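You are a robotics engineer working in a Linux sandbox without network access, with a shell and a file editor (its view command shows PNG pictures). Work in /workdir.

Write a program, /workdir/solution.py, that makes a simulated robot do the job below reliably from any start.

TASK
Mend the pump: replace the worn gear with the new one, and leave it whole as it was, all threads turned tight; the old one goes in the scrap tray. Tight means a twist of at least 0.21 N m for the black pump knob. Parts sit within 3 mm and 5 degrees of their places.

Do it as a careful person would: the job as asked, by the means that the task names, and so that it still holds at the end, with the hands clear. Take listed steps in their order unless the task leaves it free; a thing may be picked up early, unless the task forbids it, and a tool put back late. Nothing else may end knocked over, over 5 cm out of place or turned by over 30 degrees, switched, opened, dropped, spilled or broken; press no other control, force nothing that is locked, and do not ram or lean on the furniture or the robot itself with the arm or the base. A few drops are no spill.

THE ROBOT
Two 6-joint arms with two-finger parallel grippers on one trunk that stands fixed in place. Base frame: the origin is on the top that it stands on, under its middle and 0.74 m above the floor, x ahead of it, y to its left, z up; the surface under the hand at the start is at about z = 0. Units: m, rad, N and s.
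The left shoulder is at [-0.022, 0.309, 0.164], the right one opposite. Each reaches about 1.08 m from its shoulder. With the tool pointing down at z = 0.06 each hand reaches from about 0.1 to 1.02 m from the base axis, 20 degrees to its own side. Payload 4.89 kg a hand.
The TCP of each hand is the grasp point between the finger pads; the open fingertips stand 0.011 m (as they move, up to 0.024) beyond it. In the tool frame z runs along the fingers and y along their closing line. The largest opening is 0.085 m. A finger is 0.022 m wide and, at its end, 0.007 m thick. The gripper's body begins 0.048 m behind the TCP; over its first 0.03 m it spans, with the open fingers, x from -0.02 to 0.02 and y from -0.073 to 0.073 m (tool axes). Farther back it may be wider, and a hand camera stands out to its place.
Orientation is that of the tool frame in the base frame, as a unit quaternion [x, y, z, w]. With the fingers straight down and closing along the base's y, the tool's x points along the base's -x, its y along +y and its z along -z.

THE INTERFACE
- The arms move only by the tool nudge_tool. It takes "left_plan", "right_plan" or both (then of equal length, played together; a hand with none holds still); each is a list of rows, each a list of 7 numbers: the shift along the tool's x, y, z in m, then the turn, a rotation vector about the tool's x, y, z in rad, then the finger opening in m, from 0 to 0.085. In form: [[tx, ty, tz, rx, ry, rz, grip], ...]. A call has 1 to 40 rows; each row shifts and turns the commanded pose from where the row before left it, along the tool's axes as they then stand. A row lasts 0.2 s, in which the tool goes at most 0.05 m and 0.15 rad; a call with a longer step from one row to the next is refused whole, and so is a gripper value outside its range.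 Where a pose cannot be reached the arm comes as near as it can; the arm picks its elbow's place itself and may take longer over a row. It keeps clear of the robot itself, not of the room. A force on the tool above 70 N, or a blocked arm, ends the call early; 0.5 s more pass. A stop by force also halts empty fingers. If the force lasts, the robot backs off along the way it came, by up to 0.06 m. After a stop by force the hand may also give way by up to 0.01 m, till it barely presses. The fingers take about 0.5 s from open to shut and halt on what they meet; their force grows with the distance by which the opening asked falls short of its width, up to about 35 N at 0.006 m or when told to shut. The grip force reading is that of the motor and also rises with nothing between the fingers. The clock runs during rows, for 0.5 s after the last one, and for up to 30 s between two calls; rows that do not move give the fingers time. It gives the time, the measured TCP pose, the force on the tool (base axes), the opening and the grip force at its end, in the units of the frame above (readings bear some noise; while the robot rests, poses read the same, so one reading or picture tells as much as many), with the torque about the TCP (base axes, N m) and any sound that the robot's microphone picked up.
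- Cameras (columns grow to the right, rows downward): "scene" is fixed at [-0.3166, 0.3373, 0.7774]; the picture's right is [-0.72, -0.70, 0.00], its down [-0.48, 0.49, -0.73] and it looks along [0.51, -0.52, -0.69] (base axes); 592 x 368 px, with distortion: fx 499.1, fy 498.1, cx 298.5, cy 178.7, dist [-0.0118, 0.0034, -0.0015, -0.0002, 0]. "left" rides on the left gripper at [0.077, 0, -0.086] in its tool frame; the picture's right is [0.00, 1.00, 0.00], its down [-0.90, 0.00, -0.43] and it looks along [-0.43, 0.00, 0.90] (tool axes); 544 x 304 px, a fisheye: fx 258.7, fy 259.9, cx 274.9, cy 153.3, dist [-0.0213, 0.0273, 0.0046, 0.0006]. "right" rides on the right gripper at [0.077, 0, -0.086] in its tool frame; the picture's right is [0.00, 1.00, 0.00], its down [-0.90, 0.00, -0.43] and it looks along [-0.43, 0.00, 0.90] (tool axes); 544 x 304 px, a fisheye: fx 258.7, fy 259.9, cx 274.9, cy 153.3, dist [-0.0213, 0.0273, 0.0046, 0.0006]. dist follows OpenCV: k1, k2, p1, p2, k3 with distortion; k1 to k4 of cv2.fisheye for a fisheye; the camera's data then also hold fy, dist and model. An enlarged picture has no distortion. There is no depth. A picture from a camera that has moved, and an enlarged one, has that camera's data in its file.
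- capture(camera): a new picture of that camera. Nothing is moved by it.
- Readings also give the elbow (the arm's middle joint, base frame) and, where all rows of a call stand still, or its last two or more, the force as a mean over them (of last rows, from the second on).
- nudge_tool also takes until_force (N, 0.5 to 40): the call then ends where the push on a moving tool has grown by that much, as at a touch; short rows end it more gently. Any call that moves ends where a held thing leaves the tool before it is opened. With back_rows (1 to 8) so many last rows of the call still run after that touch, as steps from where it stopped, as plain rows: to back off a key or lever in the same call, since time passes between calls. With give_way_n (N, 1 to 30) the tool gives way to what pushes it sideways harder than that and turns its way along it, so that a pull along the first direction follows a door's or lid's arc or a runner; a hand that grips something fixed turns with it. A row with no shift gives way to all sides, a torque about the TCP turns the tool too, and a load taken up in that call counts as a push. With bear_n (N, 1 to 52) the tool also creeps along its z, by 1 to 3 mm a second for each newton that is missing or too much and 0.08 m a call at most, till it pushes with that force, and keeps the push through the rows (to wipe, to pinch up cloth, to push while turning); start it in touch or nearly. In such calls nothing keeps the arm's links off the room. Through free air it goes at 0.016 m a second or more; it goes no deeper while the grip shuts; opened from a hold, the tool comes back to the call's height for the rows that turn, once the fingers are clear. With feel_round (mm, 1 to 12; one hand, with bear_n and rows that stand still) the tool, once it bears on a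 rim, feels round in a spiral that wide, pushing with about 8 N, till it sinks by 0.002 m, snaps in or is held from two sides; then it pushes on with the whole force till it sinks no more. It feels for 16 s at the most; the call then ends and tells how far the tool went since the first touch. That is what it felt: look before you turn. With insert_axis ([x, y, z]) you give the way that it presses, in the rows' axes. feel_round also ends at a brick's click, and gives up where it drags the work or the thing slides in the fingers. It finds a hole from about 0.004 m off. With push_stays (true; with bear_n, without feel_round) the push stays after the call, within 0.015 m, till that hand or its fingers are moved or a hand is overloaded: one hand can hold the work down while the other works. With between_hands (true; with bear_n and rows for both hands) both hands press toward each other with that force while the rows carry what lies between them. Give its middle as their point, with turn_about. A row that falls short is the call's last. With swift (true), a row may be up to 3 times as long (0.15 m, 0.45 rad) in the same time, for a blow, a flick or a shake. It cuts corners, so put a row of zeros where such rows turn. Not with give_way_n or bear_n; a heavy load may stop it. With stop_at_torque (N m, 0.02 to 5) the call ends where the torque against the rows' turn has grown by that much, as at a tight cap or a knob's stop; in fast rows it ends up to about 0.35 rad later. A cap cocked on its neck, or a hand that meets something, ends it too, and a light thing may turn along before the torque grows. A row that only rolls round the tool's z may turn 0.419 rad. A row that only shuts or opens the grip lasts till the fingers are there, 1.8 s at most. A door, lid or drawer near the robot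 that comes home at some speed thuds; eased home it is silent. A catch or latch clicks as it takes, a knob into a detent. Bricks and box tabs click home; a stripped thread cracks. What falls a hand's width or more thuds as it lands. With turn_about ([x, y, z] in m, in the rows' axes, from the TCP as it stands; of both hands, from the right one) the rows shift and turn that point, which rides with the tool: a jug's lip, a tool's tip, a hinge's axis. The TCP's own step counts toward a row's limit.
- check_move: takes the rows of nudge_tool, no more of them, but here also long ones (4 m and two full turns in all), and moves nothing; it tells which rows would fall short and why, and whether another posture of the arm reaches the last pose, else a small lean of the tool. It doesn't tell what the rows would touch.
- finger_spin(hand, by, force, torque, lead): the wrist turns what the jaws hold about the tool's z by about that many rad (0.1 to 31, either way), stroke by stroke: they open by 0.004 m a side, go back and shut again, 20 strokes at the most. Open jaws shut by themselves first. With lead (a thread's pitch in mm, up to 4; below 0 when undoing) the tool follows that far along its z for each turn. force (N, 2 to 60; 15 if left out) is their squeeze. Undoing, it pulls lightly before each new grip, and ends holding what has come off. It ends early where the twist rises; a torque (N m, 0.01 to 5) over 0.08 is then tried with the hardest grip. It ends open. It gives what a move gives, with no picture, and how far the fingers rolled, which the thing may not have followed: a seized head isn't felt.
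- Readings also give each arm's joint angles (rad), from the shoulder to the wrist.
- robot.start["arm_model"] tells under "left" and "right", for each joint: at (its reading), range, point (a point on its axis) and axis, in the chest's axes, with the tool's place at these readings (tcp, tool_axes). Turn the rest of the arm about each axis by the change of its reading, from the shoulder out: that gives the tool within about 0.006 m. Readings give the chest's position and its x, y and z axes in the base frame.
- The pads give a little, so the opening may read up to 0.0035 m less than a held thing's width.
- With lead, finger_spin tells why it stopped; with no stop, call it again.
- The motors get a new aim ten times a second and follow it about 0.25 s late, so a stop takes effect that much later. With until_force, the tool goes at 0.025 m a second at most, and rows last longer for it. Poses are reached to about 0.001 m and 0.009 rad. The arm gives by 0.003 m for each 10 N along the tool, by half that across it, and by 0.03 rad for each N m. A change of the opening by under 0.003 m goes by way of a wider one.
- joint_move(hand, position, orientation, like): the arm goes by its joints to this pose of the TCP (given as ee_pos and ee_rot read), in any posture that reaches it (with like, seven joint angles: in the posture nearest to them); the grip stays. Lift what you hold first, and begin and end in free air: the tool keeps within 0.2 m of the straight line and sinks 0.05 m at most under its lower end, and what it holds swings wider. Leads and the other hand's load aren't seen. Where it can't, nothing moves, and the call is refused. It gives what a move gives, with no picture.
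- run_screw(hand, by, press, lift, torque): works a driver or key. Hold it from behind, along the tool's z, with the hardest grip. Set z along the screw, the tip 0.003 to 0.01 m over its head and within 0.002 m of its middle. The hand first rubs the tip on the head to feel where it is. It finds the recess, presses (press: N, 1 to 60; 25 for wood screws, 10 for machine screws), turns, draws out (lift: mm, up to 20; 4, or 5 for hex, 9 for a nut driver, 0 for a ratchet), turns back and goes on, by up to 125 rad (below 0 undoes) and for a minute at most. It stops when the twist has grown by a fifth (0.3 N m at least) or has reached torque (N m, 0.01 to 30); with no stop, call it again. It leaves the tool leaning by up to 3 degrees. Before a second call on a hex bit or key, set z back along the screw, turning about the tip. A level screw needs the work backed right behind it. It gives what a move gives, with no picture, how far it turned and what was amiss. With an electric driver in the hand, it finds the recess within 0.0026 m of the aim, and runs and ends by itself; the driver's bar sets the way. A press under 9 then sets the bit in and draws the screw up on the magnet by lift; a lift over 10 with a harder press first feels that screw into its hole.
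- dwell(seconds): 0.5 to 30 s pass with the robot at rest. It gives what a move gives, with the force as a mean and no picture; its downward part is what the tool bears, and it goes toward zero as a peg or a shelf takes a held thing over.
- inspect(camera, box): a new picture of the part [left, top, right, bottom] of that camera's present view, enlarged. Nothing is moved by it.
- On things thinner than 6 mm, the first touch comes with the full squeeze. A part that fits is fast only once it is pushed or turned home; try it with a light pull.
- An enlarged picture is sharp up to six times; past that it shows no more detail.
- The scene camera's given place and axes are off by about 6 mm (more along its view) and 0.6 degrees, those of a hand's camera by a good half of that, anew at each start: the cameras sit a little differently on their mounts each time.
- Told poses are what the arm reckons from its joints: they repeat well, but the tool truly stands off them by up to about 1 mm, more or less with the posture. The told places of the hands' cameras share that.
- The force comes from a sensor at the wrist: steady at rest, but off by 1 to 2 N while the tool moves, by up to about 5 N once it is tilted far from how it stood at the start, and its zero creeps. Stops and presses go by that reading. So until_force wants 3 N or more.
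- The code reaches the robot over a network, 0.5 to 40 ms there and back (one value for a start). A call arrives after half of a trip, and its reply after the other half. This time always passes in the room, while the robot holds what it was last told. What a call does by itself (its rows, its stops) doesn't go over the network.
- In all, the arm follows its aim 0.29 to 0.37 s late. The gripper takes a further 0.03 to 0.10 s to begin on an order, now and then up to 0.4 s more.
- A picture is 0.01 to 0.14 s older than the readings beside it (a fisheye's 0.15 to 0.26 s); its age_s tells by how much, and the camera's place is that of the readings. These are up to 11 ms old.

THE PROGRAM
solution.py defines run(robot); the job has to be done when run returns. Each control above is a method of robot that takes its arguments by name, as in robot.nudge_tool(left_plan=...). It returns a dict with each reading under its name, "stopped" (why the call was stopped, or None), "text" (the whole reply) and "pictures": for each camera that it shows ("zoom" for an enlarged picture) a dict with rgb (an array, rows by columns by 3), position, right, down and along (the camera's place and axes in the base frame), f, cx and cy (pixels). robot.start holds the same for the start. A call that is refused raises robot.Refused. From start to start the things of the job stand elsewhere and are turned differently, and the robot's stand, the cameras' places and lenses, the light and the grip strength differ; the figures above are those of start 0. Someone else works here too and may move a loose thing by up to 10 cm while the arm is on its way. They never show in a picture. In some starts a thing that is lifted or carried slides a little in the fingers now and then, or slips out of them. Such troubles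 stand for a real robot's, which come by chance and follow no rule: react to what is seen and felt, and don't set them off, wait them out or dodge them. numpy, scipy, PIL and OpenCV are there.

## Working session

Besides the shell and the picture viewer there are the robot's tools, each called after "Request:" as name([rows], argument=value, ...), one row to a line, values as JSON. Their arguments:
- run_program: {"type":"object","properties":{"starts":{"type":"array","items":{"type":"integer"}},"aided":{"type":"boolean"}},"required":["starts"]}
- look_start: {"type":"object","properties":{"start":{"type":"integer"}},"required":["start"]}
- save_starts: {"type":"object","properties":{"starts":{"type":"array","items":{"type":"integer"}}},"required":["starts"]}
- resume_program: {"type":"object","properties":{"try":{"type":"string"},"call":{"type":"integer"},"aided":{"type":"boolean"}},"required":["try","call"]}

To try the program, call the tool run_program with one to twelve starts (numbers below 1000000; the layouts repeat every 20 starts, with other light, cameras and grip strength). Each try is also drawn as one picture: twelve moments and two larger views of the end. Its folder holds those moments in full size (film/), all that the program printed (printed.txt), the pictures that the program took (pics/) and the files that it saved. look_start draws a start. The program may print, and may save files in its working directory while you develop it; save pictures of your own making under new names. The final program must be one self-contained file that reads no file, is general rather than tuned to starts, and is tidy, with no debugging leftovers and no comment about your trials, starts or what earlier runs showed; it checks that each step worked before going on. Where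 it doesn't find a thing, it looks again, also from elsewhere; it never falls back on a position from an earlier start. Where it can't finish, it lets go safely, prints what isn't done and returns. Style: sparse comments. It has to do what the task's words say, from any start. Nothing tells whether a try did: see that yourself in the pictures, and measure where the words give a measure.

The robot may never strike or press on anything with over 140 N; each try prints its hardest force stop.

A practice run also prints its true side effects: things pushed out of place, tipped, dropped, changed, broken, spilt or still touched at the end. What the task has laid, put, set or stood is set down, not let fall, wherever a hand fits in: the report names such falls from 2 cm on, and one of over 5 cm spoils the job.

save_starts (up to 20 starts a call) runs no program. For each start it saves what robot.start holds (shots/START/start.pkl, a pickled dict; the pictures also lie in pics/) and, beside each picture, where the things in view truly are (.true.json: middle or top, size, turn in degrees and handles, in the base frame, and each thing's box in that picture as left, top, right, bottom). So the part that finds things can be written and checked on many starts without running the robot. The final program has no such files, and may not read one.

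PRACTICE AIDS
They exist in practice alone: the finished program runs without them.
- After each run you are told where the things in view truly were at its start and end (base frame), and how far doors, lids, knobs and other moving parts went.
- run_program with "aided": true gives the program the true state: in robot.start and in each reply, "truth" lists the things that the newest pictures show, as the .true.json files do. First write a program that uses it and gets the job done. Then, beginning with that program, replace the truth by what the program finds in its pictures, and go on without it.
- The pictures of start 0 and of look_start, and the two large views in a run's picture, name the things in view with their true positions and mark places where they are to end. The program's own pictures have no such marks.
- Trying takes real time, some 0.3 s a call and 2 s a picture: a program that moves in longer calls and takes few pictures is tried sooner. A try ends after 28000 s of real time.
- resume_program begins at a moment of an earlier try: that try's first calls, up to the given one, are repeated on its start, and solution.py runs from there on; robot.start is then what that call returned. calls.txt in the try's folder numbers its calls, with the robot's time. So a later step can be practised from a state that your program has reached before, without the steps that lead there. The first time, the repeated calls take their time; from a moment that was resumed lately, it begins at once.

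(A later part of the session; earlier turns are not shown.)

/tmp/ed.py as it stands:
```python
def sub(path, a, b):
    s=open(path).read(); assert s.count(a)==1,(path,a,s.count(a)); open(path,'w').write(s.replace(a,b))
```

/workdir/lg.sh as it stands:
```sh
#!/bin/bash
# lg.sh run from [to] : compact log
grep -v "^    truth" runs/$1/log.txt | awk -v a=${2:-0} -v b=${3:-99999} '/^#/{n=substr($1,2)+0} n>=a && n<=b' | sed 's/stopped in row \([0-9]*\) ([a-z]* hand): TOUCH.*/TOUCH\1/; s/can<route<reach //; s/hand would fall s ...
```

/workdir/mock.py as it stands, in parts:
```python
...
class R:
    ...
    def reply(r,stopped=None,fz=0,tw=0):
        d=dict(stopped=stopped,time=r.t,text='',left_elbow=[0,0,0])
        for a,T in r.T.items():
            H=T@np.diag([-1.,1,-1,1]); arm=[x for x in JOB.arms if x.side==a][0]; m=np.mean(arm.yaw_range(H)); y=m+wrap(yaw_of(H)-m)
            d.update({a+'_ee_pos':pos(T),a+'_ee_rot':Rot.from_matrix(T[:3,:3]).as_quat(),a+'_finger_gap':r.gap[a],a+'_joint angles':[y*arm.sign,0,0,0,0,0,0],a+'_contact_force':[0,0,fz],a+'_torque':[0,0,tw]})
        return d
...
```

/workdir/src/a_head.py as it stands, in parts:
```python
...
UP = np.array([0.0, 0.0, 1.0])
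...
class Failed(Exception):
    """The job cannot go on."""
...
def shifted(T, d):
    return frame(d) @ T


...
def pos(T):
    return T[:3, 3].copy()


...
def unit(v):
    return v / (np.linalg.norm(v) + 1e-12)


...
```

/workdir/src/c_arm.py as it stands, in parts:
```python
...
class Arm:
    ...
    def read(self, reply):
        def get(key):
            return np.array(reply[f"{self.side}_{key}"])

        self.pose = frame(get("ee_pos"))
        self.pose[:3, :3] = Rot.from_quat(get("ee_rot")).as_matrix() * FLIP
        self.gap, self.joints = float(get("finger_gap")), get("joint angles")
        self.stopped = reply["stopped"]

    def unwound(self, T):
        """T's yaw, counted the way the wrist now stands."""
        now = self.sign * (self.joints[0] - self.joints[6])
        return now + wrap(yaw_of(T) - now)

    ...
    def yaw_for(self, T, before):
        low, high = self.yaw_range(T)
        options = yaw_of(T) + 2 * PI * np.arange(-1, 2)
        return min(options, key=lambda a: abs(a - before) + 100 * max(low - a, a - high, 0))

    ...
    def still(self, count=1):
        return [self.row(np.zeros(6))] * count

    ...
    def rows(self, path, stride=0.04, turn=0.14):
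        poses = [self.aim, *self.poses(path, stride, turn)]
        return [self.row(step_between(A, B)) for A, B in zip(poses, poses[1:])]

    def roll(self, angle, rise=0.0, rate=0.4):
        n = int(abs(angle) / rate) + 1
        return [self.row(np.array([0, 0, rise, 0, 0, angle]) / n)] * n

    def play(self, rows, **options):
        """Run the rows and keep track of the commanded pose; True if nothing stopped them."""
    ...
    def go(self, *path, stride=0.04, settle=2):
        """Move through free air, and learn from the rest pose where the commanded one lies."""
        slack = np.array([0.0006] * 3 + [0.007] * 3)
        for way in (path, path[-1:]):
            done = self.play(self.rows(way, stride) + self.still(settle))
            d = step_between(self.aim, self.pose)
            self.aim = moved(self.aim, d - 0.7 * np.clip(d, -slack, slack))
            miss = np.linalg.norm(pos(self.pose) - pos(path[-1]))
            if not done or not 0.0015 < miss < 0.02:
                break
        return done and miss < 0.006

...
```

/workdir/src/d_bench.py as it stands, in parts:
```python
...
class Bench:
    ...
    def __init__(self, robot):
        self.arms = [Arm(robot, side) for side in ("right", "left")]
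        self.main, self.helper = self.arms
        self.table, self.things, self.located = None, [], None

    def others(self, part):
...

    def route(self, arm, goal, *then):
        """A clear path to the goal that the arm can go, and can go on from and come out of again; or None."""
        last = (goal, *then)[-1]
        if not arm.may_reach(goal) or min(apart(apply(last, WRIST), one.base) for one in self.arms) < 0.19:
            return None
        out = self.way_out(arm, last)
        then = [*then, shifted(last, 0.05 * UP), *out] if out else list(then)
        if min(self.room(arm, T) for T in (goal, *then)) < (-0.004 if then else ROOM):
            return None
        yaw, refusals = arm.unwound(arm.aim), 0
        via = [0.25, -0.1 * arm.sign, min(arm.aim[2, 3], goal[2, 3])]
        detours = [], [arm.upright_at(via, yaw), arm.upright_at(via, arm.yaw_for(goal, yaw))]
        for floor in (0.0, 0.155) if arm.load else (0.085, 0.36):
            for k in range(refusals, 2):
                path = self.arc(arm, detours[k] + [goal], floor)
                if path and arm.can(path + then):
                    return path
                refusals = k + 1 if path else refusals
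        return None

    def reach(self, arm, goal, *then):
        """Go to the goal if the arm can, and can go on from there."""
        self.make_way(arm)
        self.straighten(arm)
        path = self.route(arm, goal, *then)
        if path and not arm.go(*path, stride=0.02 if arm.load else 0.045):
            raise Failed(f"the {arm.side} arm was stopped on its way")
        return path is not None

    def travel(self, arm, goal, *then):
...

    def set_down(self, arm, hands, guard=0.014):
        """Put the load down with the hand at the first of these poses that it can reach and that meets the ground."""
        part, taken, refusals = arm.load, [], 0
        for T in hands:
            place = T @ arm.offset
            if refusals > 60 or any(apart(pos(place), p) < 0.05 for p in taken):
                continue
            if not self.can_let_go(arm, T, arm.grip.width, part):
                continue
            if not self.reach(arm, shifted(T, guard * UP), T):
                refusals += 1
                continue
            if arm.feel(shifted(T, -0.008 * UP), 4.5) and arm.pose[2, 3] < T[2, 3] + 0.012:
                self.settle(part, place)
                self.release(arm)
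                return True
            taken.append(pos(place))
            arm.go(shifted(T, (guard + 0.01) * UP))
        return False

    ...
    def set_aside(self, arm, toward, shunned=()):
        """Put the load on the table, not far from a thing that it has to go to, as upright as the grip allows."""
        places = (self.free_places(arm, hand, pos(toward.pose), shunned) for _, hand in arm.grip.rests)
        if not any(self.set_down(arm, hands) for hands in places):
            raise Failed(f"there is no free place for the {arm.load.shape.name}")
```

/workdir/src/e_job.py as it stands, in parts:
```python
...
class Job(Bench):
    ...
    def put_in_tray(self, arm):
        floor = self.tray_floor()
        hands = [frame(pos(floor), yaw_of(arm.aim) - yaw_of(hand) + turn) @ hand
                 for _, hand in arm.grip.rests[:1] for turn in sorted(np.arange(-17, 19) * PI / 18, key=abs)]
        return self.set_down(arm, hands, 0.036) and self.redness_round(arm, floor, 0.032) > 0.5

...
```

Request:
run_program(starts=[56,54,55,45,40,53,52,47], aided=true)

```text
start 56: the program ran to its end; ended at 973 s after 512 calls; force stops 0; side effects: none; picture: runs/019_start56/film.png
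truly, at the start (base frame, m): new gear middle [0.105, -0.262, 0.018], turned -103.0 degrees; white pump cover middle [0.13, -0.07, 0.058], turned -90.0 degrees; black pump knob middle [0.13, -0.019, 0.082], turned -90.0 degrees; black pump knob middle [0.13, -0.121, 0.082], turned -90.0 degrees; scrap tray top [0.13, 0.2, 0.004], turned -87.0 degrees; leaflet middle [0.427, -0.139, 0.133], turned -80.0 degrees
truly, at the end (base frame, m): steel drive gear middle [0.13, -0.054, 0.048], turned -90.0 degrees; new gear middle [0.13, -0.086, 0.048], turned -108.0 degrees; white pump cover middle [0.13, -0.07, 0.058], turned -90.0 degrees; black pump knob middle [0.13, -0.121, 0.081], turned -47.0 degrees; black pump knob middle [0.13, -0.019, 0.081], turned 13.0 degrees; worn gear middle [0.128, 0.198, 0.022], turned -62.0 degrees; scrap tray top [0.13, 0.2, 0.004], turned -87.0 degrees; leaflet middle [0.427, -0.139, 0.133], turned -80.0 degrees; scrap tray middle [0.13, 0.2, 0.014], turned -87.0 degrees
SLIP knob #125 [ 232.6 -159.4   17.5] y158.3 t0.7
SLIP cover #156 [156.2 -43.   95.2] y90.1 t0.1
MISPLACE scrap tray #192 [ 36. -17.   0.]
SLIP cover #281 [196.8  -2.7  57.9] y90.1 t0.2
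MISPLACE knob #328 [25. 60.  0.]
The pump is mended.
calls 512 robot s 973 real s 1362

start 54: the program ran to its end; ended at 773 s after 437 calls; force stops 0; side effects: none; picture: runs/019_start54/film.png
truly, at the start (base frame, m): new gear middle [0.19, -0.051, 0.018], turned 46.0 degrees; white pump cover middle [0.18, 0.08, 0.058], turned -90.0 degrees; black pump knob middle [0.18, 0.131, 0.082], turned -90.0 degrees; black pump knob middle [0.18, 0.029, 0.082], turned -90.0 degrees; scrap tray top [0.18, 0.35, 0.004], turned -87.0 degrees; grease carton middle [0.51, 0.51, 0.02], turned -82.0 degrees
truly, at the end (base frame, m): white pump cover middle [0.18, 0.081, 0.058], turned -90.0 degrees; black pump knob middle [0.197, 0.268, 0.012], turned -98.0 degrees; worn gear middle [0.187, 0.343, 0.022], turned -75.0 degrees; scrap tray top [0.18, 0.35, 0.004], turned -87.0 degrees; black ring plate middle [0.2, -0.93, 0.021], turned -90.0 degrees
SLIP knob #111 [185.  148.2  98.8] y-154.8 t0.2
SLIP worn gear #226 [220.2 210.2  15.4] y71.8 t0.4
MISPLACE knob #343 [19. 10.  0.]
SLIP knob #357 [180.6  29.9  98.9] y-118.1 t0.4
Stopped (Failed): the knob was not found
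Not done: fit and tighten the first knob; fit and tighten the second knob; check the result
calls 437 robot s 773 real s 1058

start 55: the program ran to its end; ended at 229 s after 115 calls; force stops 0; side effects: none; picture: runs/019_start55/film.png
truly, at the start (base frame, m): new gear middle [0.186, -0.201, 0.018], turned -5.0 degrees; white pump cover middle [0.18, 0.03, 0.058], turned -90.0 degrees; black pump knob middle [0.18, 0.081, 0.082], turned -90.0 degrees; black pump knob middle [0.18, -0.021, 0.082], turned -90.0 degrees; scrap tray top [0.18, 0.3, 0.004], turned -87.0 degrees; grease carton middle [0.51, 0.46, 0.02], turned -82.0 degrees; leaflet middle [0.369, 0.094, 0.133], turned -95.0 degrees
truly, at the end (base frame, m): new gear middle [0.186, -0.201, 0.018], turned -5.0 degrees; white pump cover middle [0.18, 0.03, 0.058], turned -90.0 degrees; black pump knob middle [0.18, 0.081, 0.082], turned -90.0 degrees; black pump knob middle [0.037, -0.407, 0.016], turned -117.0 degrees; scrap tray top [0.18, 0.3, 0.004], turned -87.0 degrees; leaflet middle [0.369, 0.094, 0.133], turned -95.0 degrees
SLIP knob #72 [190.8 -87.3 127.8] y-176.6 t0.5
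Stopped (Failed): the knob is out of reach
Not done: take off the first knob; take off the second knob; take off the cover; find the worn gear; put the worn gear in the tray; fit the new gear; fit the cover; fit and tighten the first knob; fit and tighten the second knob; check the result
calls 115 robot s 228 real s 369

start 45: the program ran to its end; ended at 1097 s after 702 calls; force stops 0; side effects: none; picture: runs/019_start45/film.png
truly, at the start (base frame, m): new gear middle [0.222, -0.271, 0.018], turned -138.0 degrees; white pump cover middle [0.18, -0.02, 0.058], turned -90.0 degrees; black pump knob middle [0.18, 0.031, 0.082], turned -90.0 degrees; black pump knob middle [0.18, -0.071, 0.082], turned -90.0 degrees; scrap tray top [0.18, 0.25, 0.004], turned -87.0 degrees; leaflet middle [0.421, 0.088, 0.133], turned -83.0 degrees; grease carton middle [0.51, 0.41, 0.02], turned -82.0 degrees
truly, at the end (base frame, m): steel drive gear middle [0.18, -0.004, 0.048], turned -90.0 degrees; new gear middle [0.18, -0.036, 0.048], turned 108.0 degrees; white pump cover middle [0.18, -0.019, 0.058], turned -90.0 degrees; black pump knob middle [0.18, 0.031, 0.081], turned -143.0 degrees; black pump knob middle [0.18, -0.071, 0.081], turned -177.0 degrees; worn gear middle [0.177, 0.252, 0.022], turned -103.0 degrees; scrap tray top [0.18, 0.251, 0.004], turned -88.0 degrees; leaflet middle [0.421, 0.088, 0.133], turned -83.0 degrees; scrap tray middle [0.18, 0.251, 0.014], turned -88.0 degrees
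SLIP knob #112 [203.8 100.9  38.8] y-153.4 t0.4
MISPLACE scrap tray #143 [28. 20.  0.]
SLIP new gear #268 [ 232.6 -271.2   30.6] y42.0 t2.3
MISPLACE knob #386 [25. 19.  0.]
SLIP knob #418 [ 198.1 -116.9   61.3] y-163.0 t0.2
SLIP knob #546 [117.7 138.7 113.1] y-7.2 t158.2
The pump is mended.
calls 702 robot s 1097 real s 1580

start 40: the program ran to its end; ended at 429 s after 223 calls; force stops 1, the hardest at 80 N; side effects: pump gear worn is still touched; picture: runs/019_start40/film.png
truly, at the start (base frame, m): new gear middle [0.193, -0.345, 0.018], turned 46.0 degrees; white pump cover middle [0.23, -0.12, 0.058], turned -90.0 degrees; black pump knob middle [0.23, -0.069, 0.082], turned -90.0 degrees; black pump knob middle [0.23, -0.171, 0.082], turned -90.0 degrees; scrap tray top [0.23, 0.15, 0.004], turned -87.0 degrees; leaflet middle [0.416, -0.117, 0.133], turned -90.0 degrees; scrap tray middle [0.23, 0.15, 0.014], turned -87.0 degrees
truly, at the end (base frame, m): steel drive gear middle [0.23, -0.104, 0.048], turned -90.0 degrees; new gear middle [0.193, -0.345, 0.018], turned 46.0 degrees; white pump cover middle [0.118, -0.131, 0.012], turned -99.0 degrees; black pump knob middle [0.25, 0.0, 0.012], turned -11.0 degrees; black pump knob middle [0.251, -0.24, 0.012], turned 27.0 degrees; worn gear middle [0.282, 0.204, 0.046], turned -66.0 degrees; scrap tray top [0.238, 0.155, 0.004], turned -90.0 degrees; scrap tray middle [0.238, 0.155, 0.014], turned -90.0 degrees; grease carton middle [0.56, 0.31, 0.02], turned -82.0 degrees; leaflet middle [0.416, -0.117, 0.133], turned -90.0 degrees
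SLIP knob #70 [ 233.4 -186.5   99.2] y-177.6 t0.2
SLIP cover #167 [ 144.8 -148.7   51.3] y90.1 t0.2
MISPLACE scrap tray #206 [-47.  49.   0.]
Stopped (Failed): the right arm was stopped on its way
Stopped (Failed): the right arm was stopped on its way
Not done: put the worn gear in the tray; fit the new gear; fit the cover; fit and tighten the first knob; fit and tighten the second knob; check the result
calls 223 robot s 429 real s 638

start 53: the program ran to its end; ended at 892 s after 474 calls; force stops 0; side effects: none; picture: runs/019_start53/film.png
truly, at the start (base frame, m): new gear middle [0.186, 0.133, 0.018], turned 172.0 degrees; white pump cover middle [0.28, 0.08, 0.058], turned -90.0 degrees; black pump knob middle [0.28, 0.131, 0.082], turned -90.0 degrees; black pump knob middle [0.28, 0.029, 0.082], turned -90.0 degrees; scrap tray top [0.28, 0.35, 0.004], turned -87.0 degrees; grease carton middle [0.61, 0.51, 0.02], turned -82.0 degrees; leaflet middle [0.564, 0.191, 0.133], turned -83.0 degrees; scrap tray middle [0.28, 0.35, 0.014], turned -87.0 degrees
truly, at the end (base frame, m): new gear middle [0.28, 0.064, 0.048], turned 72.0 degrees; white pump cover middle [0.28, 0.08, 0.058], turned -89.0 degrees; black pump knob middle [0.28, 0.131, 0.088], turned 76.0 degrees; black pump knob middle [0.28, 0.029, 0.081], turned 45.0 degrees; worn gear middle [0.276, 0.345, 0.022], turned -72.0 degrees; scrap tray top [0.28, 0.35, 0.004], turned -87.0 degrees; scrap tray middle [0.28, 0.35, 0.014], turned -87.0 degrees; leaflet middle [0.564, 0.191, 0.133], turned -83.0 degrees
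SLIP cover #125 [370.1 -50.3  22.6] y44.6 t0.4
SLIP worn gear #157 [279.3 115.1  97.3] y72.1 t0.3
MISPLACE new gear #189 [-28.  42.   0.]
SLIP new gear #218 [227.5 101.5  57.6] y56.3 t0.2
SLIP new gear #258 [187.6 -10.8  86.6] y125.6 t65.5
SLIP knob #361 [364.2  46.2  28.3] y-162.5 t0.2
SLIP knob #391 [330.8  38.2  78.5] y-162.9 t0.0
Stopped (Refused): row 2 steps farther than a row can; nothing moved
Not done: fit and tighten the second knob; check the result
calls 474 robot s 892 real s 1209

start 52: the program ran to its end; ended at 922 s after 518 calls; force stops 0; side effects: none; picture: runs/019_start52/film.png
truly, at the start (base frame, m): new gear middle [0.169, -0.278, 0.018], turned -114.0 degrees; white pump cover middle [0.28, -0.12, 0.058], turned -90.0 degrees; black pump knob middle [0.28, -0.069, 0.082], turned -90.0 degrees; black pump knob middle [0.28, -0.171, 0.082], turned -90.0 degrees; scrap tray top [0.28, 0.15, 0.004], turned -87.0 degrees; leaflet middle [0.505, -0.048, 0.133], turned -104.0 degrees
truly, at the end (base frame, m): new gear middle [0.28, -0.136, 0.048], turned 108.0 degrees; white pump cover middle [0.28, -0.12, 0.058], turned -90.0 degrees; black pump knob middle [0.28, -0.069, 0.081], turned 4.0 degrees; black pump knob middle [0.28, -0.171, 0.081], turned 26.0 degrees; worn gear middle [0.281, 0.15, 0.022], turned -33.0 degrees; scrap tray top [0.28, 0.15, 0.004], turned -87.0 degrees; leaflet middle [0.505, -0.048, 0.133], turned -104.0 degrees; scrap tray middle [0.28, 0.15, 0.014], turned -87.0 degrees
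SLIP knob #69 [ 280.4 -170.9   96.5] y-166.7 t0.3
MISPLACE scrap tray #158 [58. 69.  0.]
SLIP worn gear #168 [ 284.5 -111.1   77.7] y71.9 t0.1
SLIP new gear #245 [ 200.  -244.6   83.8] y29.6 t9.1
MISPLACE cover #340 [ 12. -14.   0.]
SLIP cover #354 [ 171.  -151.8   33.6] y89.9 t0.4
SLIP knob #398 [ 280.2 -229.7   30.1] y93.0 t0.2
The pump is mended.
calls 518 robot s 922 real s 1254

start 47: the program ran to its end; ended at 833 s after 423 calls; force stops 0; side effects: none; picture: runs/019_start47/film.png
truly, at the start (base frame, m): new gear middle [0.362, 0.041, 0.018], turned -108.0 degrees; white pump cover middle [0.28, 0.03, 0.058], turned -90.0 degrees; black pump knob middle [0.28, 0.081, 0.082], turned -90.0 degrees; black pump knob middle [0.28, -0.021, 0.082], turned -90.0 degrees; scrap tray top [0.283, 0.167, 0.004], turned 1.0 degrees; grease carton middle [0.61, 0.46, 0.02], turned -82.0 degrees; leaflet middle [0.55, 0.067, 0.133], turned -78.0 degrees
truly, at the end (base frame, m): new gear middle [0.28, 0.013, 0.048], turned -144.0 degrees; white pump cover middle [0.28, 0.03, 0.058], turned -90.0 degrees; black pump knob middle [0.28, 0.081, 0.081], turned -111.0 degrees; black pump knob middle [0.28, -0.021, 0.081], turned 56.0 degrees; worn gear middle [0.281, 0.165, 0.022], turned -72.0 degrees; scrap tray top [0.283, 0.167, 0.004], turned 1.0 degrees; scrap tray middle [0.283, 0.167, 0.014], turned 1.0 degrees; leaflet middle [0.55, 0.067, 0.133], turned -78.0 degrees
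SLIP knob #71 [291.1 -22.   99.1] y-150.5 t0.3
SLIP knob #143 [307.6  82.9  92.8] y150.1 t0.4
SLIP worn gear #200 [280.9 113.5  96.8] y108.1 t0.2
SLIP new gear #244 [307.6  23.2  78.1] y133.1 t0.2
MISPLACE cover #305 [-28. -13.   0.]
The pump is mended.
calls 423 robot s 833 real s 1167
```

```bash
cd /workdir && echo "== 53"; W=190 ./lg.sh 019_start53 455 480 | head -40; tail -22 runs/019_start53/log.txt | grep -v "^#" | cut -c1-170 | head -24; grep "^#46[5-9]\|^#47" runs/019_start53/log.txt | cut -c1-200
```

```text
== 53
#457 t869 r play<tighten<fit_knob | [279.9 28.8 99.6] y-179.5 t0.3 u3.15 gap30.2 f[0.2 0.9 0.1] tw-0.37 stopped in row 15 (right hand): the torque grew by the amount asked; the commanded pos
#458 t870 r play<set_grip<release | [279.9 28.8 99.5] y-178.9 t0.2 u3.16 gap45.7 f[-0.4 -0.1 -0.2] tw0.02 
#459 t872 r play<go<release | [279.9 28.5 149.7] y-178.9 t0.3 u3.16 gap45.7 f[0.2 0.2 -0. ] tw0.00 
#461 t875 r play<go<reach | [380.1 111.2 91.3] y-178.9 t0.3 u3.16 gap51.5 f[-0.3 0. -0.1] tw0.01 
 match look<pick<pick #462 knob 0.74 [380. 109.6 0. ] y15.0 t0.0
 refine look<pick<pick #462 knob 0.92 [379.7 109.8 0. ] y16.6 t0.0
#463 t876 r play<go<grasp | [378.9 110.1 69.2] y-178.9 t0.3 u3.16 gap51.5 f[-0.2 0.1 -0.1] tw0.01 
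#464 t878 r play<feel<grasp | [378.9 109.6 28.3] y-178.9 t0.3 u3.16 gap51.5 f[-0.4 0.3 0.4] tw0.04 
#465 t880 r play<go<grasp | [379. 109.5 28.4] y-178.9 t0.3 u3.16 gap51.5 f[-0.2 0.3 0.4] tw0.03 
#466 t881 r play<set_grip<grasp | [378.9 109.5 28.3] y-178.9 t0.3 u3.16 gap30.2 f[-0.3 0.3 0.2] tw0.04 
 DROP fit and tighten the second knob 1 3
#467 t884 r play<feel<lift | [379.1 109.4 40.2] y-178.9 t0.4 u3.16 gap30.2 f[0. 0. 0.5] tw0.01 
#469 t887 r play<go<reach | [279.7 130.4 127.1] y-178.9 t0.1 u3.16 gap30.2 f[0.3 -0.3 -0.5] tw0.00 
 refine look_at_load<seat<fit #470 knob 0.39 [-0.7 -0.1 -24.1] y14.5 t0.3
 refine look_at_load<seat<fit #470 knob 0.95 [-0.7 0.4 -40. ] y14.9 t0.3
 refine look_at_load<seat<fit #470 knob 0.95 [-0.7 0.4 -40. ] y14.9 t0.3
#471 t889 r play<go<seat | [279.1 131.6 128.8] y-178.9 t0.1 u3.16 gap30.2 f[-0.1 -0.2 -0.4] tw0.00 
#472 t890 r play<feel<seat | [278.9 131. 116.2] y-178.9 t0.2 u3.16 gap30.2 f[-0.9 0.1 0.1] tw0.06 TOUCH4
Traceback (most recent call last):
 File "solution.py", line 1825, in work
 try: _work(j)
 ~~~~~^^^
 File "solution.py", line 1406, in work
 self.todo[0][1]()
 ~~~~~~~~~~~~~~~^^
 File "solution.py", line 1399, in <lambda>
 ("fit and tighten the second knob", lambda: self.fit_knob(self.knobs[1])),
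 ~~~~~~~~~~~~~^^^^^^^^^^^^^^^
 File "solution.py", line 1726, in fit_knob
 tight = self.screw_down(knob) and self.tighten(knob)
 ~~~~~~~~~~~~~~~^^^^^^
 File "solution.py", line 1697, in screw_down
 arm.play(arm.still() + arm.roll(arm.yaw_for(hand, 0) - arm.unwound(arm.aim), hand[2, 3] - arm.aim[2, 3]))
 ~~~~~~~~^^^^^^^^^^^^^^^^^^^^^^^^^^^^^^^^^^^^^^^^^^^^^^^^^^^^^^^^^^^^^^^^^^^^^^^^^^^^^^^^^^^^^^^^^^^^^^^^^
 File "solution.py", line 1841, in play
 return _play(h, rows, **o)
 File "solution.py", line 873, in play
 self.read(self.robot.nudge_tool(**{self.side + "_plan": rows[i:i + 40]}, **options))
 ~~~~~~~~~~~~~~~~~~~~~^^^^^^^^^^^^^^^^^^^^^^^^^^^^^^^^^^^^^^^^^^^^^^^^^^^^
 File "solution.py", line 1812, in w
    tight = self.screw_down(knob) and self.tighten(knob)
            ~~~~~~~~~~~~~~~^^^^^^
  File "solution.py", line 1697, in screw_down
    angle = self.regrip_knob(knob, -1)
  File "solution.py", line 1505, in regrip_knob
    arm.play(arm.still() + arm.roll(arm.yaw_for(hand, 0) - arm.unwound(arm.aim), hand[2, 3] - arm.aim[2, 3]))
    ~~~~~~~~^^^^^^^^^^^^^^^^^^^^^^^^^^^^^^^^^^^^^^^^^^^^^^^^^^^^^^^^^^^^^^^^^^^^^^^^^^^^^^^^^^^^^^^^^^^^^^^^^
  File "solution.py", line 1841, in play
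    return _play(h, rows, **o)
  File "solution.py", line 873, in play
    self.read(self.robot.nudge_tool(**{self.side + "_plan": rows[i:i + 40]}, **options))
              ~~~~~~~~~~~~~~~~~~~~~^^^^^^^^^^^^^^^^^^^^^^^^^^^^^^^^^^^^^^^^^^^^^^^^^^^^
  File "solution.py", line 1812, in w
    r = f(**a)
Refused: row 2 steps farther than a row can; nothing moved

#47 t79 r play<set_grip<regrip_knob | [279.5  28.2 101.4] y-119.7 t0.1 u-2.09 gap31.0 f[ 0.3 -0.5 -0.4] tw0.02   
#465 t880 r play<go<grasp | [379.  109.5  28.4] y-178.9 t0.3 u3.16 gap51.5 f[-0.2  0.3  0.4] tw0.03   
#466 t881 r play<set_grip<grasp | [378.9 109.5  28.3] y-178.9 t0.3 u3.16 gap30.2 f[-0.3  0.3  0.2] tw0.04   
#467 t884 r play<feel<lift | [379.1 109.4  40.2] y-178.9 t0.4 u3.16 gap30.2 f[0.  0.  0.5] tw0.01   
#469 t887 r play<go<reach | [279.7 130.4 127.1] y-178.9 t0.1 u3.16 gap30.2 f[ 0.3 -0.3 -0.5] tw0.00   
#471 t889 r play<go<seat | [279.1 131.6 128.8] y-178.9 t0.1 u3.16 gap30.2 f[-0.1 -0.2 -0.4] tw0.00   
#472 t890 r play<feel<seat | [278.9 131.  116.2] y-178.9 t0.2 u3.16 gap30.2 f[-0.9  0.1  0.1] tw0.06 stopped in row 4 (right hand): TOUCH; 's line, as far along as the tool got  
#474 t892 r play<go<withdraw | [278.7 131.2 220. ] y-178.9 t0.2 u3.16 gap44.6 f[-0.1 -0.6 -0.1] tw0.03   
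```

```bash
cd /workdir && echo "== 40"; W=250 ./lg.sh 019_start40 204 230 | grep -v "File\|^ *\^\|^ *~" | head -40
```

```text
== 40
#205 t403 r play<go<reach | [229.7 -67.3 125.5] y89.8 t0.4 u1.57 gap70.4 f[-0.8 0.1 1.2] tw-0.02 
 match look<gear_in_chamber<find_worn_gear #206 worn gear 0.92 [229.3 -136.9 30. ] y0.0 t0.0
 refine look<gear_in_chamber<find_worn_gear #206 worn gear 0.91 [229.2 -137.1 30. ] y0.1 t0.0
 MISPLACE scrap tray [-47.45 49.05 0. ]
#208 t405 r play<go<reach | [228.7 -137. 133.7] y90.4 t0.2 u1.58 gap32.3 f[-0.5 -0.8 1. ] tw-0.02 
#209 t406 r play<go<grasp | [229.6 -137.5 111.9] y89.9 t0.2 u1.57 gap32.3 f[-0.2 -0.4 0.8] tw0.00 
#210 t408 r play<feel<grasp | [229.4 -137.4 72.3] y89.9 t0.2 u1.57 gap32.3 f[-0.1 0. 1.1] tw0.01 
#211 t409 r play<go<grasp | [229.4 -137.4 72.4] y89.9 t0.2 u1.57 gap32.3 f[-0.3 -0.1 1.1] tw0.02 
#212 t410 r play<set_grip<grasp | [229.4 -137.4 72.4] y89.9 t0.2 u1.57 gap12.0 f[-0.2 -0.2 1.1] tw0.01 
#213 t413 r play<feel<lift | [229.2 -137.3 119.9] y89.9 t0.2 u1.57 gap12.0 f[-0.6 -0.3 0.3] tw-0.02 
#215 t419 r play<go<reach | [180.9 197.7 82.9] y100.1 t0.3 u1.75 gap12.0 f[-0.4 -0.5 0.7] tw-0.02 
#216 t420 r play<feel<set_down | [180.6 197.7 70.4] y100.1 t0.2 u1.75 gap12.0 f[-1. -0.3 1.8] tw-0.01 TOUCH5
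#217 t422 r play<go<set_down | [180.8 197.9 91.4] y100.1 t0.3 u1.75 gap12.0 f[-0.4 -0.9 0.5] tw-0.02 
#219 t425 r play<go<reach | [279.9 201.5 67.8] y100.1 t0.5 u1.75 gap12.0 f[-6.7 -1. 26.8] tw-0.02 
#220 t426 r play<go<reach | [280.4 201.6 67.1] y100.0 t0.6 u1.74 gap12.0 f[-8.3 -1.4 46.7] tw-0.11 
Traceback (most recent call last):
<run_path>.Failed: the right arm was stopped on its way

#222 t428 r play<go<reach | [281.3 202. 67. ] y99.8 t0.5 u1.74 gap12.0 f[-7.4 -5.2 68.5] tw-0.08 
#223 t429 r play<go<reach | [281.8 202.1 67.4] y99.7 t0.5 u1.74 gap12.0 f[-0.6 0. 5.4] tw-0.01 stopped in row 2 (right hand): the force on the tool passed its limit at 80 N (the readings are from after the stop); the commanded pose is {'stops so far'
```

```bash
cd /workdir && echo "== 55"; W=170 ./lg.sh 019_start55 66 73 | grep -v "File\|^ *\^\|^ *~" | head -12; echo "== 54"; W=200 ./lg.sh 019_start54 354 440 | grep -v "File\|^ *\^\|^ *~\|views_round\|refus\|^ no" | head -44
```

```text
== 55
#67 t133 r play<unscrew<remove_knob | [179.7 -20.6 105.7] y-136.9 t0.1 u3.89 gap31.6 f[-0.2 0.1 -0.8] tw0.00 
#69 t136 r play<feel<lift | [179.4 -20.8 126.2] y-136.9 t0.1 u3.89 gap31.6 f[-0.7 0.5 -0.2] tw-0.03 
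 DROP take off the first knob 5 19
#71 t140 r play<go<reach | [190.5 -87.2 155.6] y-176.6 t0.5 u3.20 gap0.0 f[0.2 1.4 -0. ] tw-0.01 {'heard': 'thud'} 
#72 t141 r play<go<lose_load | [190.7 -87.1 156.8] y-176.6 t0.5 u3.20 gap0.0 f[-0.1 1. -0.4] tw-0.01 
#73 t143 r play<go<after_slip | [190.3 -87.5 206.8] y-176.6 t0.5 u3.20 gap0.0 f[-0.6 0.1 0.1] tw-0.02 
== 54
#354 t613 r play<feel<lift | [250.6 -40. 41. ] y89.7 t0.1 u1.57 gap31.6 f[-0.3 0.3 -0.7] tw-0.02 
 DROP fit and tighten the first knob 12 17
#356 t618 r play<go<reach | [180.6 29.9 128.2] y89.7 t0.3 u1.57 gap0.0 f[-0.1 -0.2 -0.4] tw-0.03 
#357 t619 r play<go<lose_load | [180.6 29.9 128.2] y89.7 t0.3 u1.57 gap0.0 f[-0.1 -0.2 -0.3] tw-0.03 
#358 t621 r play<go<after_slip | [180.2 29.6 178.7] y89.7 t0.3 u1.57 gap0.0 f[-0.2 -0.1 -0. ] tw-0.01 
#360 t625 r play<go<reach | [329.6 -240.3 419.8] y0.0 t15.9 u-0.00 gap85.1 f[-0.5 -0.3 0. ] tw-0.05 
#363 t628 r play<go<reach | [329.6 -29.5 419.9] y0.1 t25.8 u0.00 gap85.1 f[-0.5 0.2 0.4] tw-0.08 
 spots likely_spots<locate<after_slip #364 knob [(array([108., 344., 12.]), 0.41), (array([452., -544., 12.]), 0.41), (array([128., 288., 96.]), 0.4), (array([76., 344., 12.]), 0.39), (array([328., -5
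#366 t635 r play<go<reach | [217.4 225.6 246.5] y145.3 t0.2 u2.54 gap85.1 f[-0.2 -0.2 -0.2] tw0.00 
#369 t638 r play<go<reach | [72.1 95.4 396.2] y73.9 t0.3 u1.29 gap85.1 f[-0.2 -0.2 -0.3] tw-0.03 
#372 t642 r play<go<reach | [292.4 174.1 395.7] y145.6 t0.2 u2.54 gap85.1 f[-0.2 -0.2 -0.1] tw0.01 
 fit_freely fit_freely<examine<locate #375 knob n3 spot [128. 288. 96.] -> 0.14 [115.9 336.2 112. ] y17.1 t57.6 axis [0.47 -0.7 0.54] mid [123.17 325.53 120.13]
 true: [([0.197, 0.268, 0.012], -98.0, 180), ([0.4, -0.077, 0.018], 152.0, 105)]
#377 t656 r play<go<reach | [282.8 69.7 235. ] y-158.4 t0.2 u3.52 gap85.1 f[-0.2 -0.1 0.1] tw-0.02 
#380 t659 r play<go<reach | [251.1 -54.2 235.6] y129.9 t0.3 u2.27 gap85.1 f[-0.4 -0.2 -0.2] tw0.00 
#383 t663 r play<go<reach | [123.4 -64. 235. ] y58.4 t0.3 u1.02 gap85.1 f[-0.4 0.1 -0.4] tw-0.01 
#386 t666 r play<go<reach | [73.8 55.1 235.4] y-13.4 t0.2 u-0.23 gap85.1 f[-0.4 -0.1 -0.3] tw-0.01 
 fit_freely fit_freely<examine<locate #387 knob n4 spot [180.76 29.79 85.25] -> 0.26 [180. -13.7 52. ] y145.0 t65.0 axis [-0.01 0.91 0.42] mid [179.93 0.11 58.46]
 true: [([0.197, 0.268, 0.012], -98.0, 180), ([0.4, -0.077, 0.018], 152.0, 105)]
#389 t684 r play<go<reach | [330.5 150.2 419.7] y0.0 t23.0 u0.00 gap85.1 f[-0.5 -0.5 0.2] tw-0.05 
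 spots likely_spots<locate<after_slip #390 knob [(array([464., -540., 12.]), 0.42), (array([496., -536., 12.]), 0.41), (array([108., 348., 12.]), 0.41), (array([380., -540., 12.]), 0.41), (array([344.
#392 t688 r play<go<reach | [314.6 -8.9 186.1] y-42.8 t0.3 u-0.75 gap85.1 f[-0.3 -0. 0.1] tw-0.01 
#395 t691 r play<go<reach | [299.1 -136.7 185.3] y28.8 t0.2 u0.50 gap85.1 f[-0.3 -0.3 -0.1] tw-0.03 
#398 t694 r play<go<reach | [415.7 -192.1 185.3] y100.1 t0.3 u1.75 gap85.1 f[-0.3 -0.4 -0. ] tw-0.01 
 fit_freely fit_freely<examine<locate #399 knob n3 spot [396. -84. 36.] -> 0.42 [390.5 -91.1 34.5] y119.2 t106.1 axis [0.36 0.89 -0.28] mid [395.96 -77.55 30.23]
 true: [([0.197, 0.268, 0.012], -98.0, 180), ([0.4, -0.077, 0.018], 152.0, 105)]
#401 t710 r play<go<make_way | [330.1 -299.2 599.5] y-0.2 t0.0 u-0.00 gap85.1 f[-0.5 -0.1 0. ] tw-0.03 
#403 t712 l play<go<reach | [330.2 240.1 419.9] y-0.1 t15.9 u-0.00 gap85.1 f[-1. -0.3 -0.5] tw-0.02 elb [-0.056, 0.428] [-0.055, 0.436]
 spots likely_spots<locate<after_slip #404 knob [(array([600., -540., 12.]), 0.49), (array([584., -504., 36.]), 0.48), (array([592., -520., 24.]), 0.48), (array([576., -488., 48.]), 0.48), (array([572
#406 t716 l play<go<make_way | [330.2 300.4 600. ] y-0.1 t0.1 u-0.00 gap85.1 f[-1.5 0.1 0.4] tw-0.01 elb [-0.06, 0.406] [-0.06, 0.414]
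#408 t720 r play<go<reach | [469.4 -433.5 210.5] y-20.7 t0.3 u-0.36 gap85.1 f[-0.2 -0.1 -0.2] tw0.01 
#411 t728 r play<go<reach | [446.3 -626.8 359.9] y51.0 t0.0 u0.89 gap85.1 f[-0.1 -0.5 0.3] tw-0.02 
#414 t731 r play<go<reach | [385.3 -401. 359.1] y-20.7 t0.2 u-0.36 gap85.1 f[-0.3 0.4 -0.2] tw-0.01 
 fit_freely fit_freely<examine<locate #415 knob n3 spot [572. -472. 60.] -> 0.30 [601.3 -476.4 73.8] y-165.4 t117.7 axis [-0.89 0. -0.47] mid [587.78 -476.38 66.75]
 true: [([0.197, 0.268, 0.012], -98.0, 180), ([0.4, -0.077, 0.018], 152.0, 105)]
#417 t742 r play<go<make_way | [330.9 -298.9 599.8] y-0.1 t0.0 u-0.00 gap85.1 f[-1.4 -0.2 0.8] tw0.00 
#419 t746 l play<go<reach | [330.7 30.5 419.4] y0.0 t25.9 u0.00 gap85.1 f[-1.8 -0. -0.4] tw-0.01 elb [0.1, 0.387] [0.104, 0.393]
 spots likely_spots<locate<after_slip #420 knob [(array([600., -540., 12.]), 0.49), (array([584., -504., 36.]), 0.48), (array([592., -520., 24.]), 0.48), (array([576., -488., 48.]), 0.48), (array([572
#422 t750 l play<go<make_way | [330.1 300.5 599.4] y-0.0 t0.0 u-0.00 gap85.1 f[-1.3 0.6 0.6] tw-0.03 elb [-0.06, 0.406] [-0.06, 0.414]
#427 t754 r play<go<reach | [185.5 -573.5 213.2] y33.2 t0.1 u0.58 gap85.1 f[-0.4 -0.4 -0.2] tw0.00 
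#430 t763 r play<go<reach | [397.4 -657.9 311.9] y143.8 t0.2 u-3.77 gap85.1 f[0.2 -0.4 -0.4] tw0.00 
#433 t766 r play<go<reach | [398.6 -424.6 311.3] y-144.5 t0.2 u-2.52 gap85.1 f[-0.3 0. -0.3] tw-0.01 
#436 t773 r play<go<reach | [168.9 -729. 312.3] y70.3 t0.1 u1.23 gap85.1 f[-0.3 -0. 0.2] tw-0.02 
 fit_freely fit_freely<examine<locate #437 knob n4 spot [236. -540. 12.] -> 0.21 [249.3 -561.8 10.8] y25.9 t64.0 axis [0.01 -0.9 0.44] mid [249.45 -575.46 17.46]
```

View /workdir/runs/019_start54/film.png

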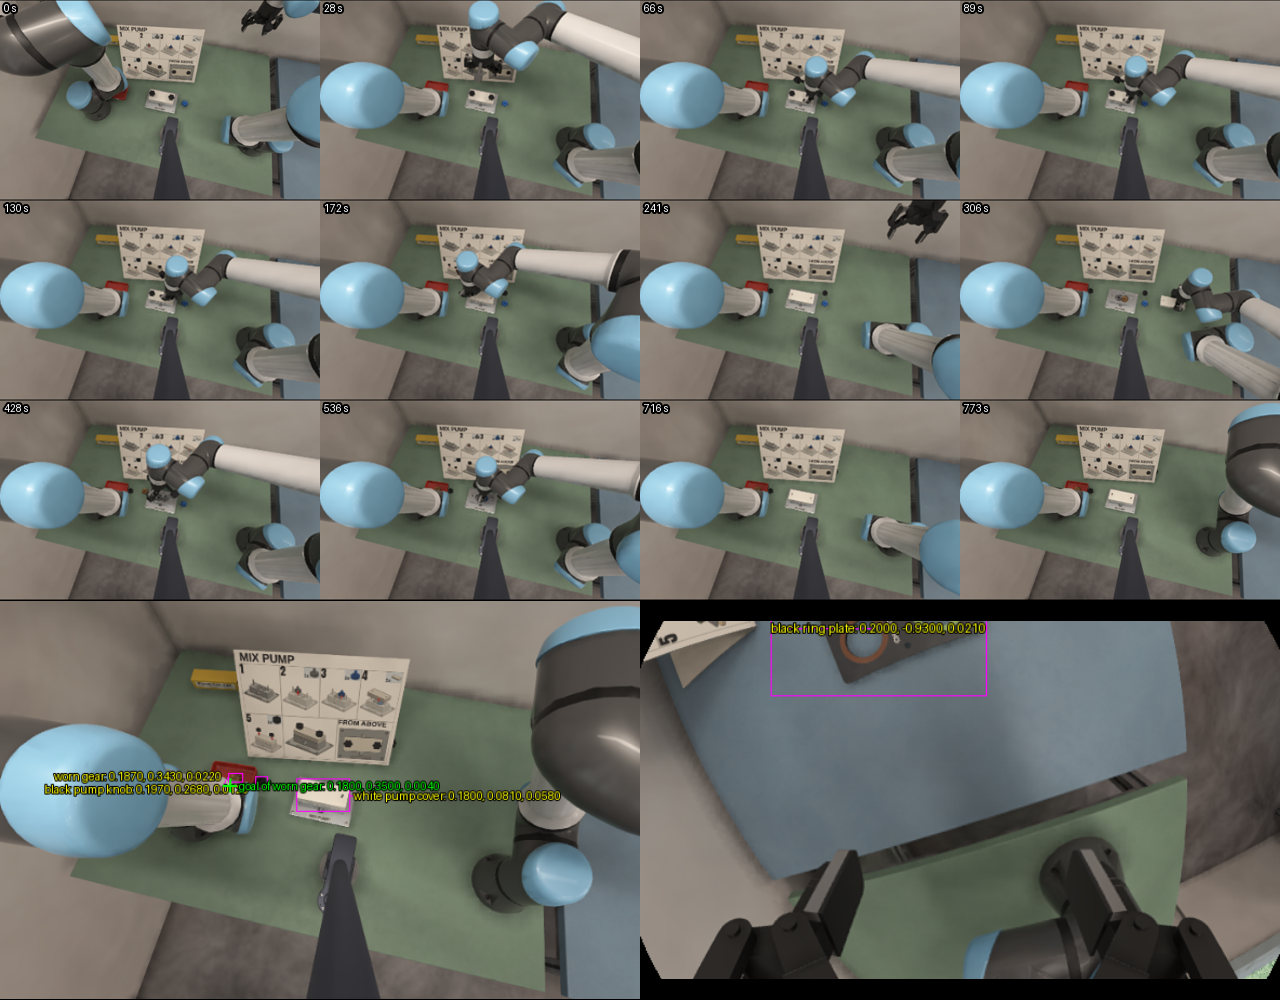

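```bash
cd /workdir && cp -r src old/src_v5 && cat > /tmp/e7.py <<'EOF'
import sys; sys.path.insert(0,'/tmp')
from ed import sub
p='/workdir/src/e_job.py'
sub(p,'''arm.roll(arm.yaw_for(hand, 0) - arm.unwound(arm.aim), hand[2, 3] - arm.aim[2, 3]))''','''arm.roll(arm.yaw_for(hand, 0) - arm.unwound(arm.aim)))''')
sub(p,'''self.set_down(arm, hands, 0.036)''','''self.set_down(arm, hands)''')
p='/workdir/src/c_arm.py'
sub(p,'''        self.stopped = reply["stopped"]
''','''        self.pressed, self.stopped = np.linalg.norm(get("contact_force")) > 15, reply["stopped"]
''')
sub(p,'''            done = self.play(self.rows(way, stride) + self.still(settle))
''','''            done = self.play(self.rows(way, stride) + self.still(settle)) and not self.pressed
''')
p='/workdir/src/d_bench.py'
sub(p,'''        self.table, self.things, self.located = None, [], None
''','''        self.table, self.things, self.located, self.bumps = None, [], None, 0
''')
sub(p,'''        path = self.route(arm, goal, *then)
        if path and not arm.go(*path, stride=0.02 if arm.load else 0.045):
            raise Failed(f"the {arm.side} arm was stopped on its way")
        return path is not None
''','''        path, start = self.route(arm, goal, *then, ceiling=ceiling), pos(arm.pose)
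        if path and not arm.go(*path, stride=0.02 if arm.load else 0.045):
            arm.go(shifted(arm.pose, 0.03 * (UP + unit((start - pos(arm.pose)) * [1, 1, 0]))), stride=0.02)
            self.bumps += 1
            if self.bumps > 3:
                raise Failed(f"the {arm.side} arm keeps being stopped on its way")
            return False
        return path is not None
''')
sub(p,'''    def reach(self, arm, goal, *then):
        """Go to the goal if the arm can, and can go on from there."""
''','''    def reach(self, arm, goal, *then, ceiling=1.0):
        """Go to the goal if the arm can, and can go on from there; draw back if it meets something."""
''')
sub(p,'''    def route(self, arm, goal, *then):''','''    def route(self, arm, goal, *then, ceiling=1.0):''')
sub(p,'''        for floor in (0.0, 0.155) if arm.load else (0.085, 0.36):
            for k in range(refusals, 2):
''','''        for floor in (0.0, 0.155) if arm.load else (0.085, 0.36):
            for k in range(refusals, 2 * (floor < ceiling)):
''')
sub(p,'''    def set_down(self, arm, hands, guard=0.014):''','''    def set_down(self, arm, hands, ceiling=1.0):''')
sub(p,'''self.reach(arm, shifted(T, guard * UP), T):''','''self.reach(arm, shifted(T, 0.036 * UP), T, ceiling=ceiling if refusals < 15 else 1.0):''')
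sub(p,'''            arm.go(shifted(T, (guard + 0.01) * UP))
''','''            arm.go(shifted(T, 0.046 * UP))
''')
EOF
python /tmp/e7.py && grep -n "def set_down" -A 22 src/d_bench.py
```

```text
386:    def set_down(self, arm, hands, ceiling=1.0):
387-        """Put the load down with the hand at the first of these poses that it can reach and that meets the ground."""
388-        part, taken, refusals = arm.load, [], 0
389-        for T in hands:
390-            place = T @ arm.offset
391-            if refusals > 60 or any(apart(pos(place), p) < 0.05 for p in taken):
392-                continue
393-            if not self.can_let_go(arm, T, arm.grip.width, part):
394-                continue
395-            if not self.reach(arm, shifted(T, 0.036 * UP), T, ceiling=ceiling if refusals < 15 else 1.0):
396-                refusals += 1
397-                continue
398-            if arm.feel(shifted(T, -0.008 * UP), 4.5) and arm.pose[2, 3] < T[2, 3] + 0.012:
399-                self.settle(part, place)
400-                self.release(arm)
401-                return True
402-            taken.append(pos(place))
403-            arm.go(shifted(T, 0.046 * UP))
404-        return False
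405-
406-    def free_places(self, arm, hand, toward, shunned):
407-        """Where the hand, turned any way, puts its load on the bare table within easy reach; the best first."""
408-        part, skyline = arm.load, Skyline(self.others(arm.load), 0)
```

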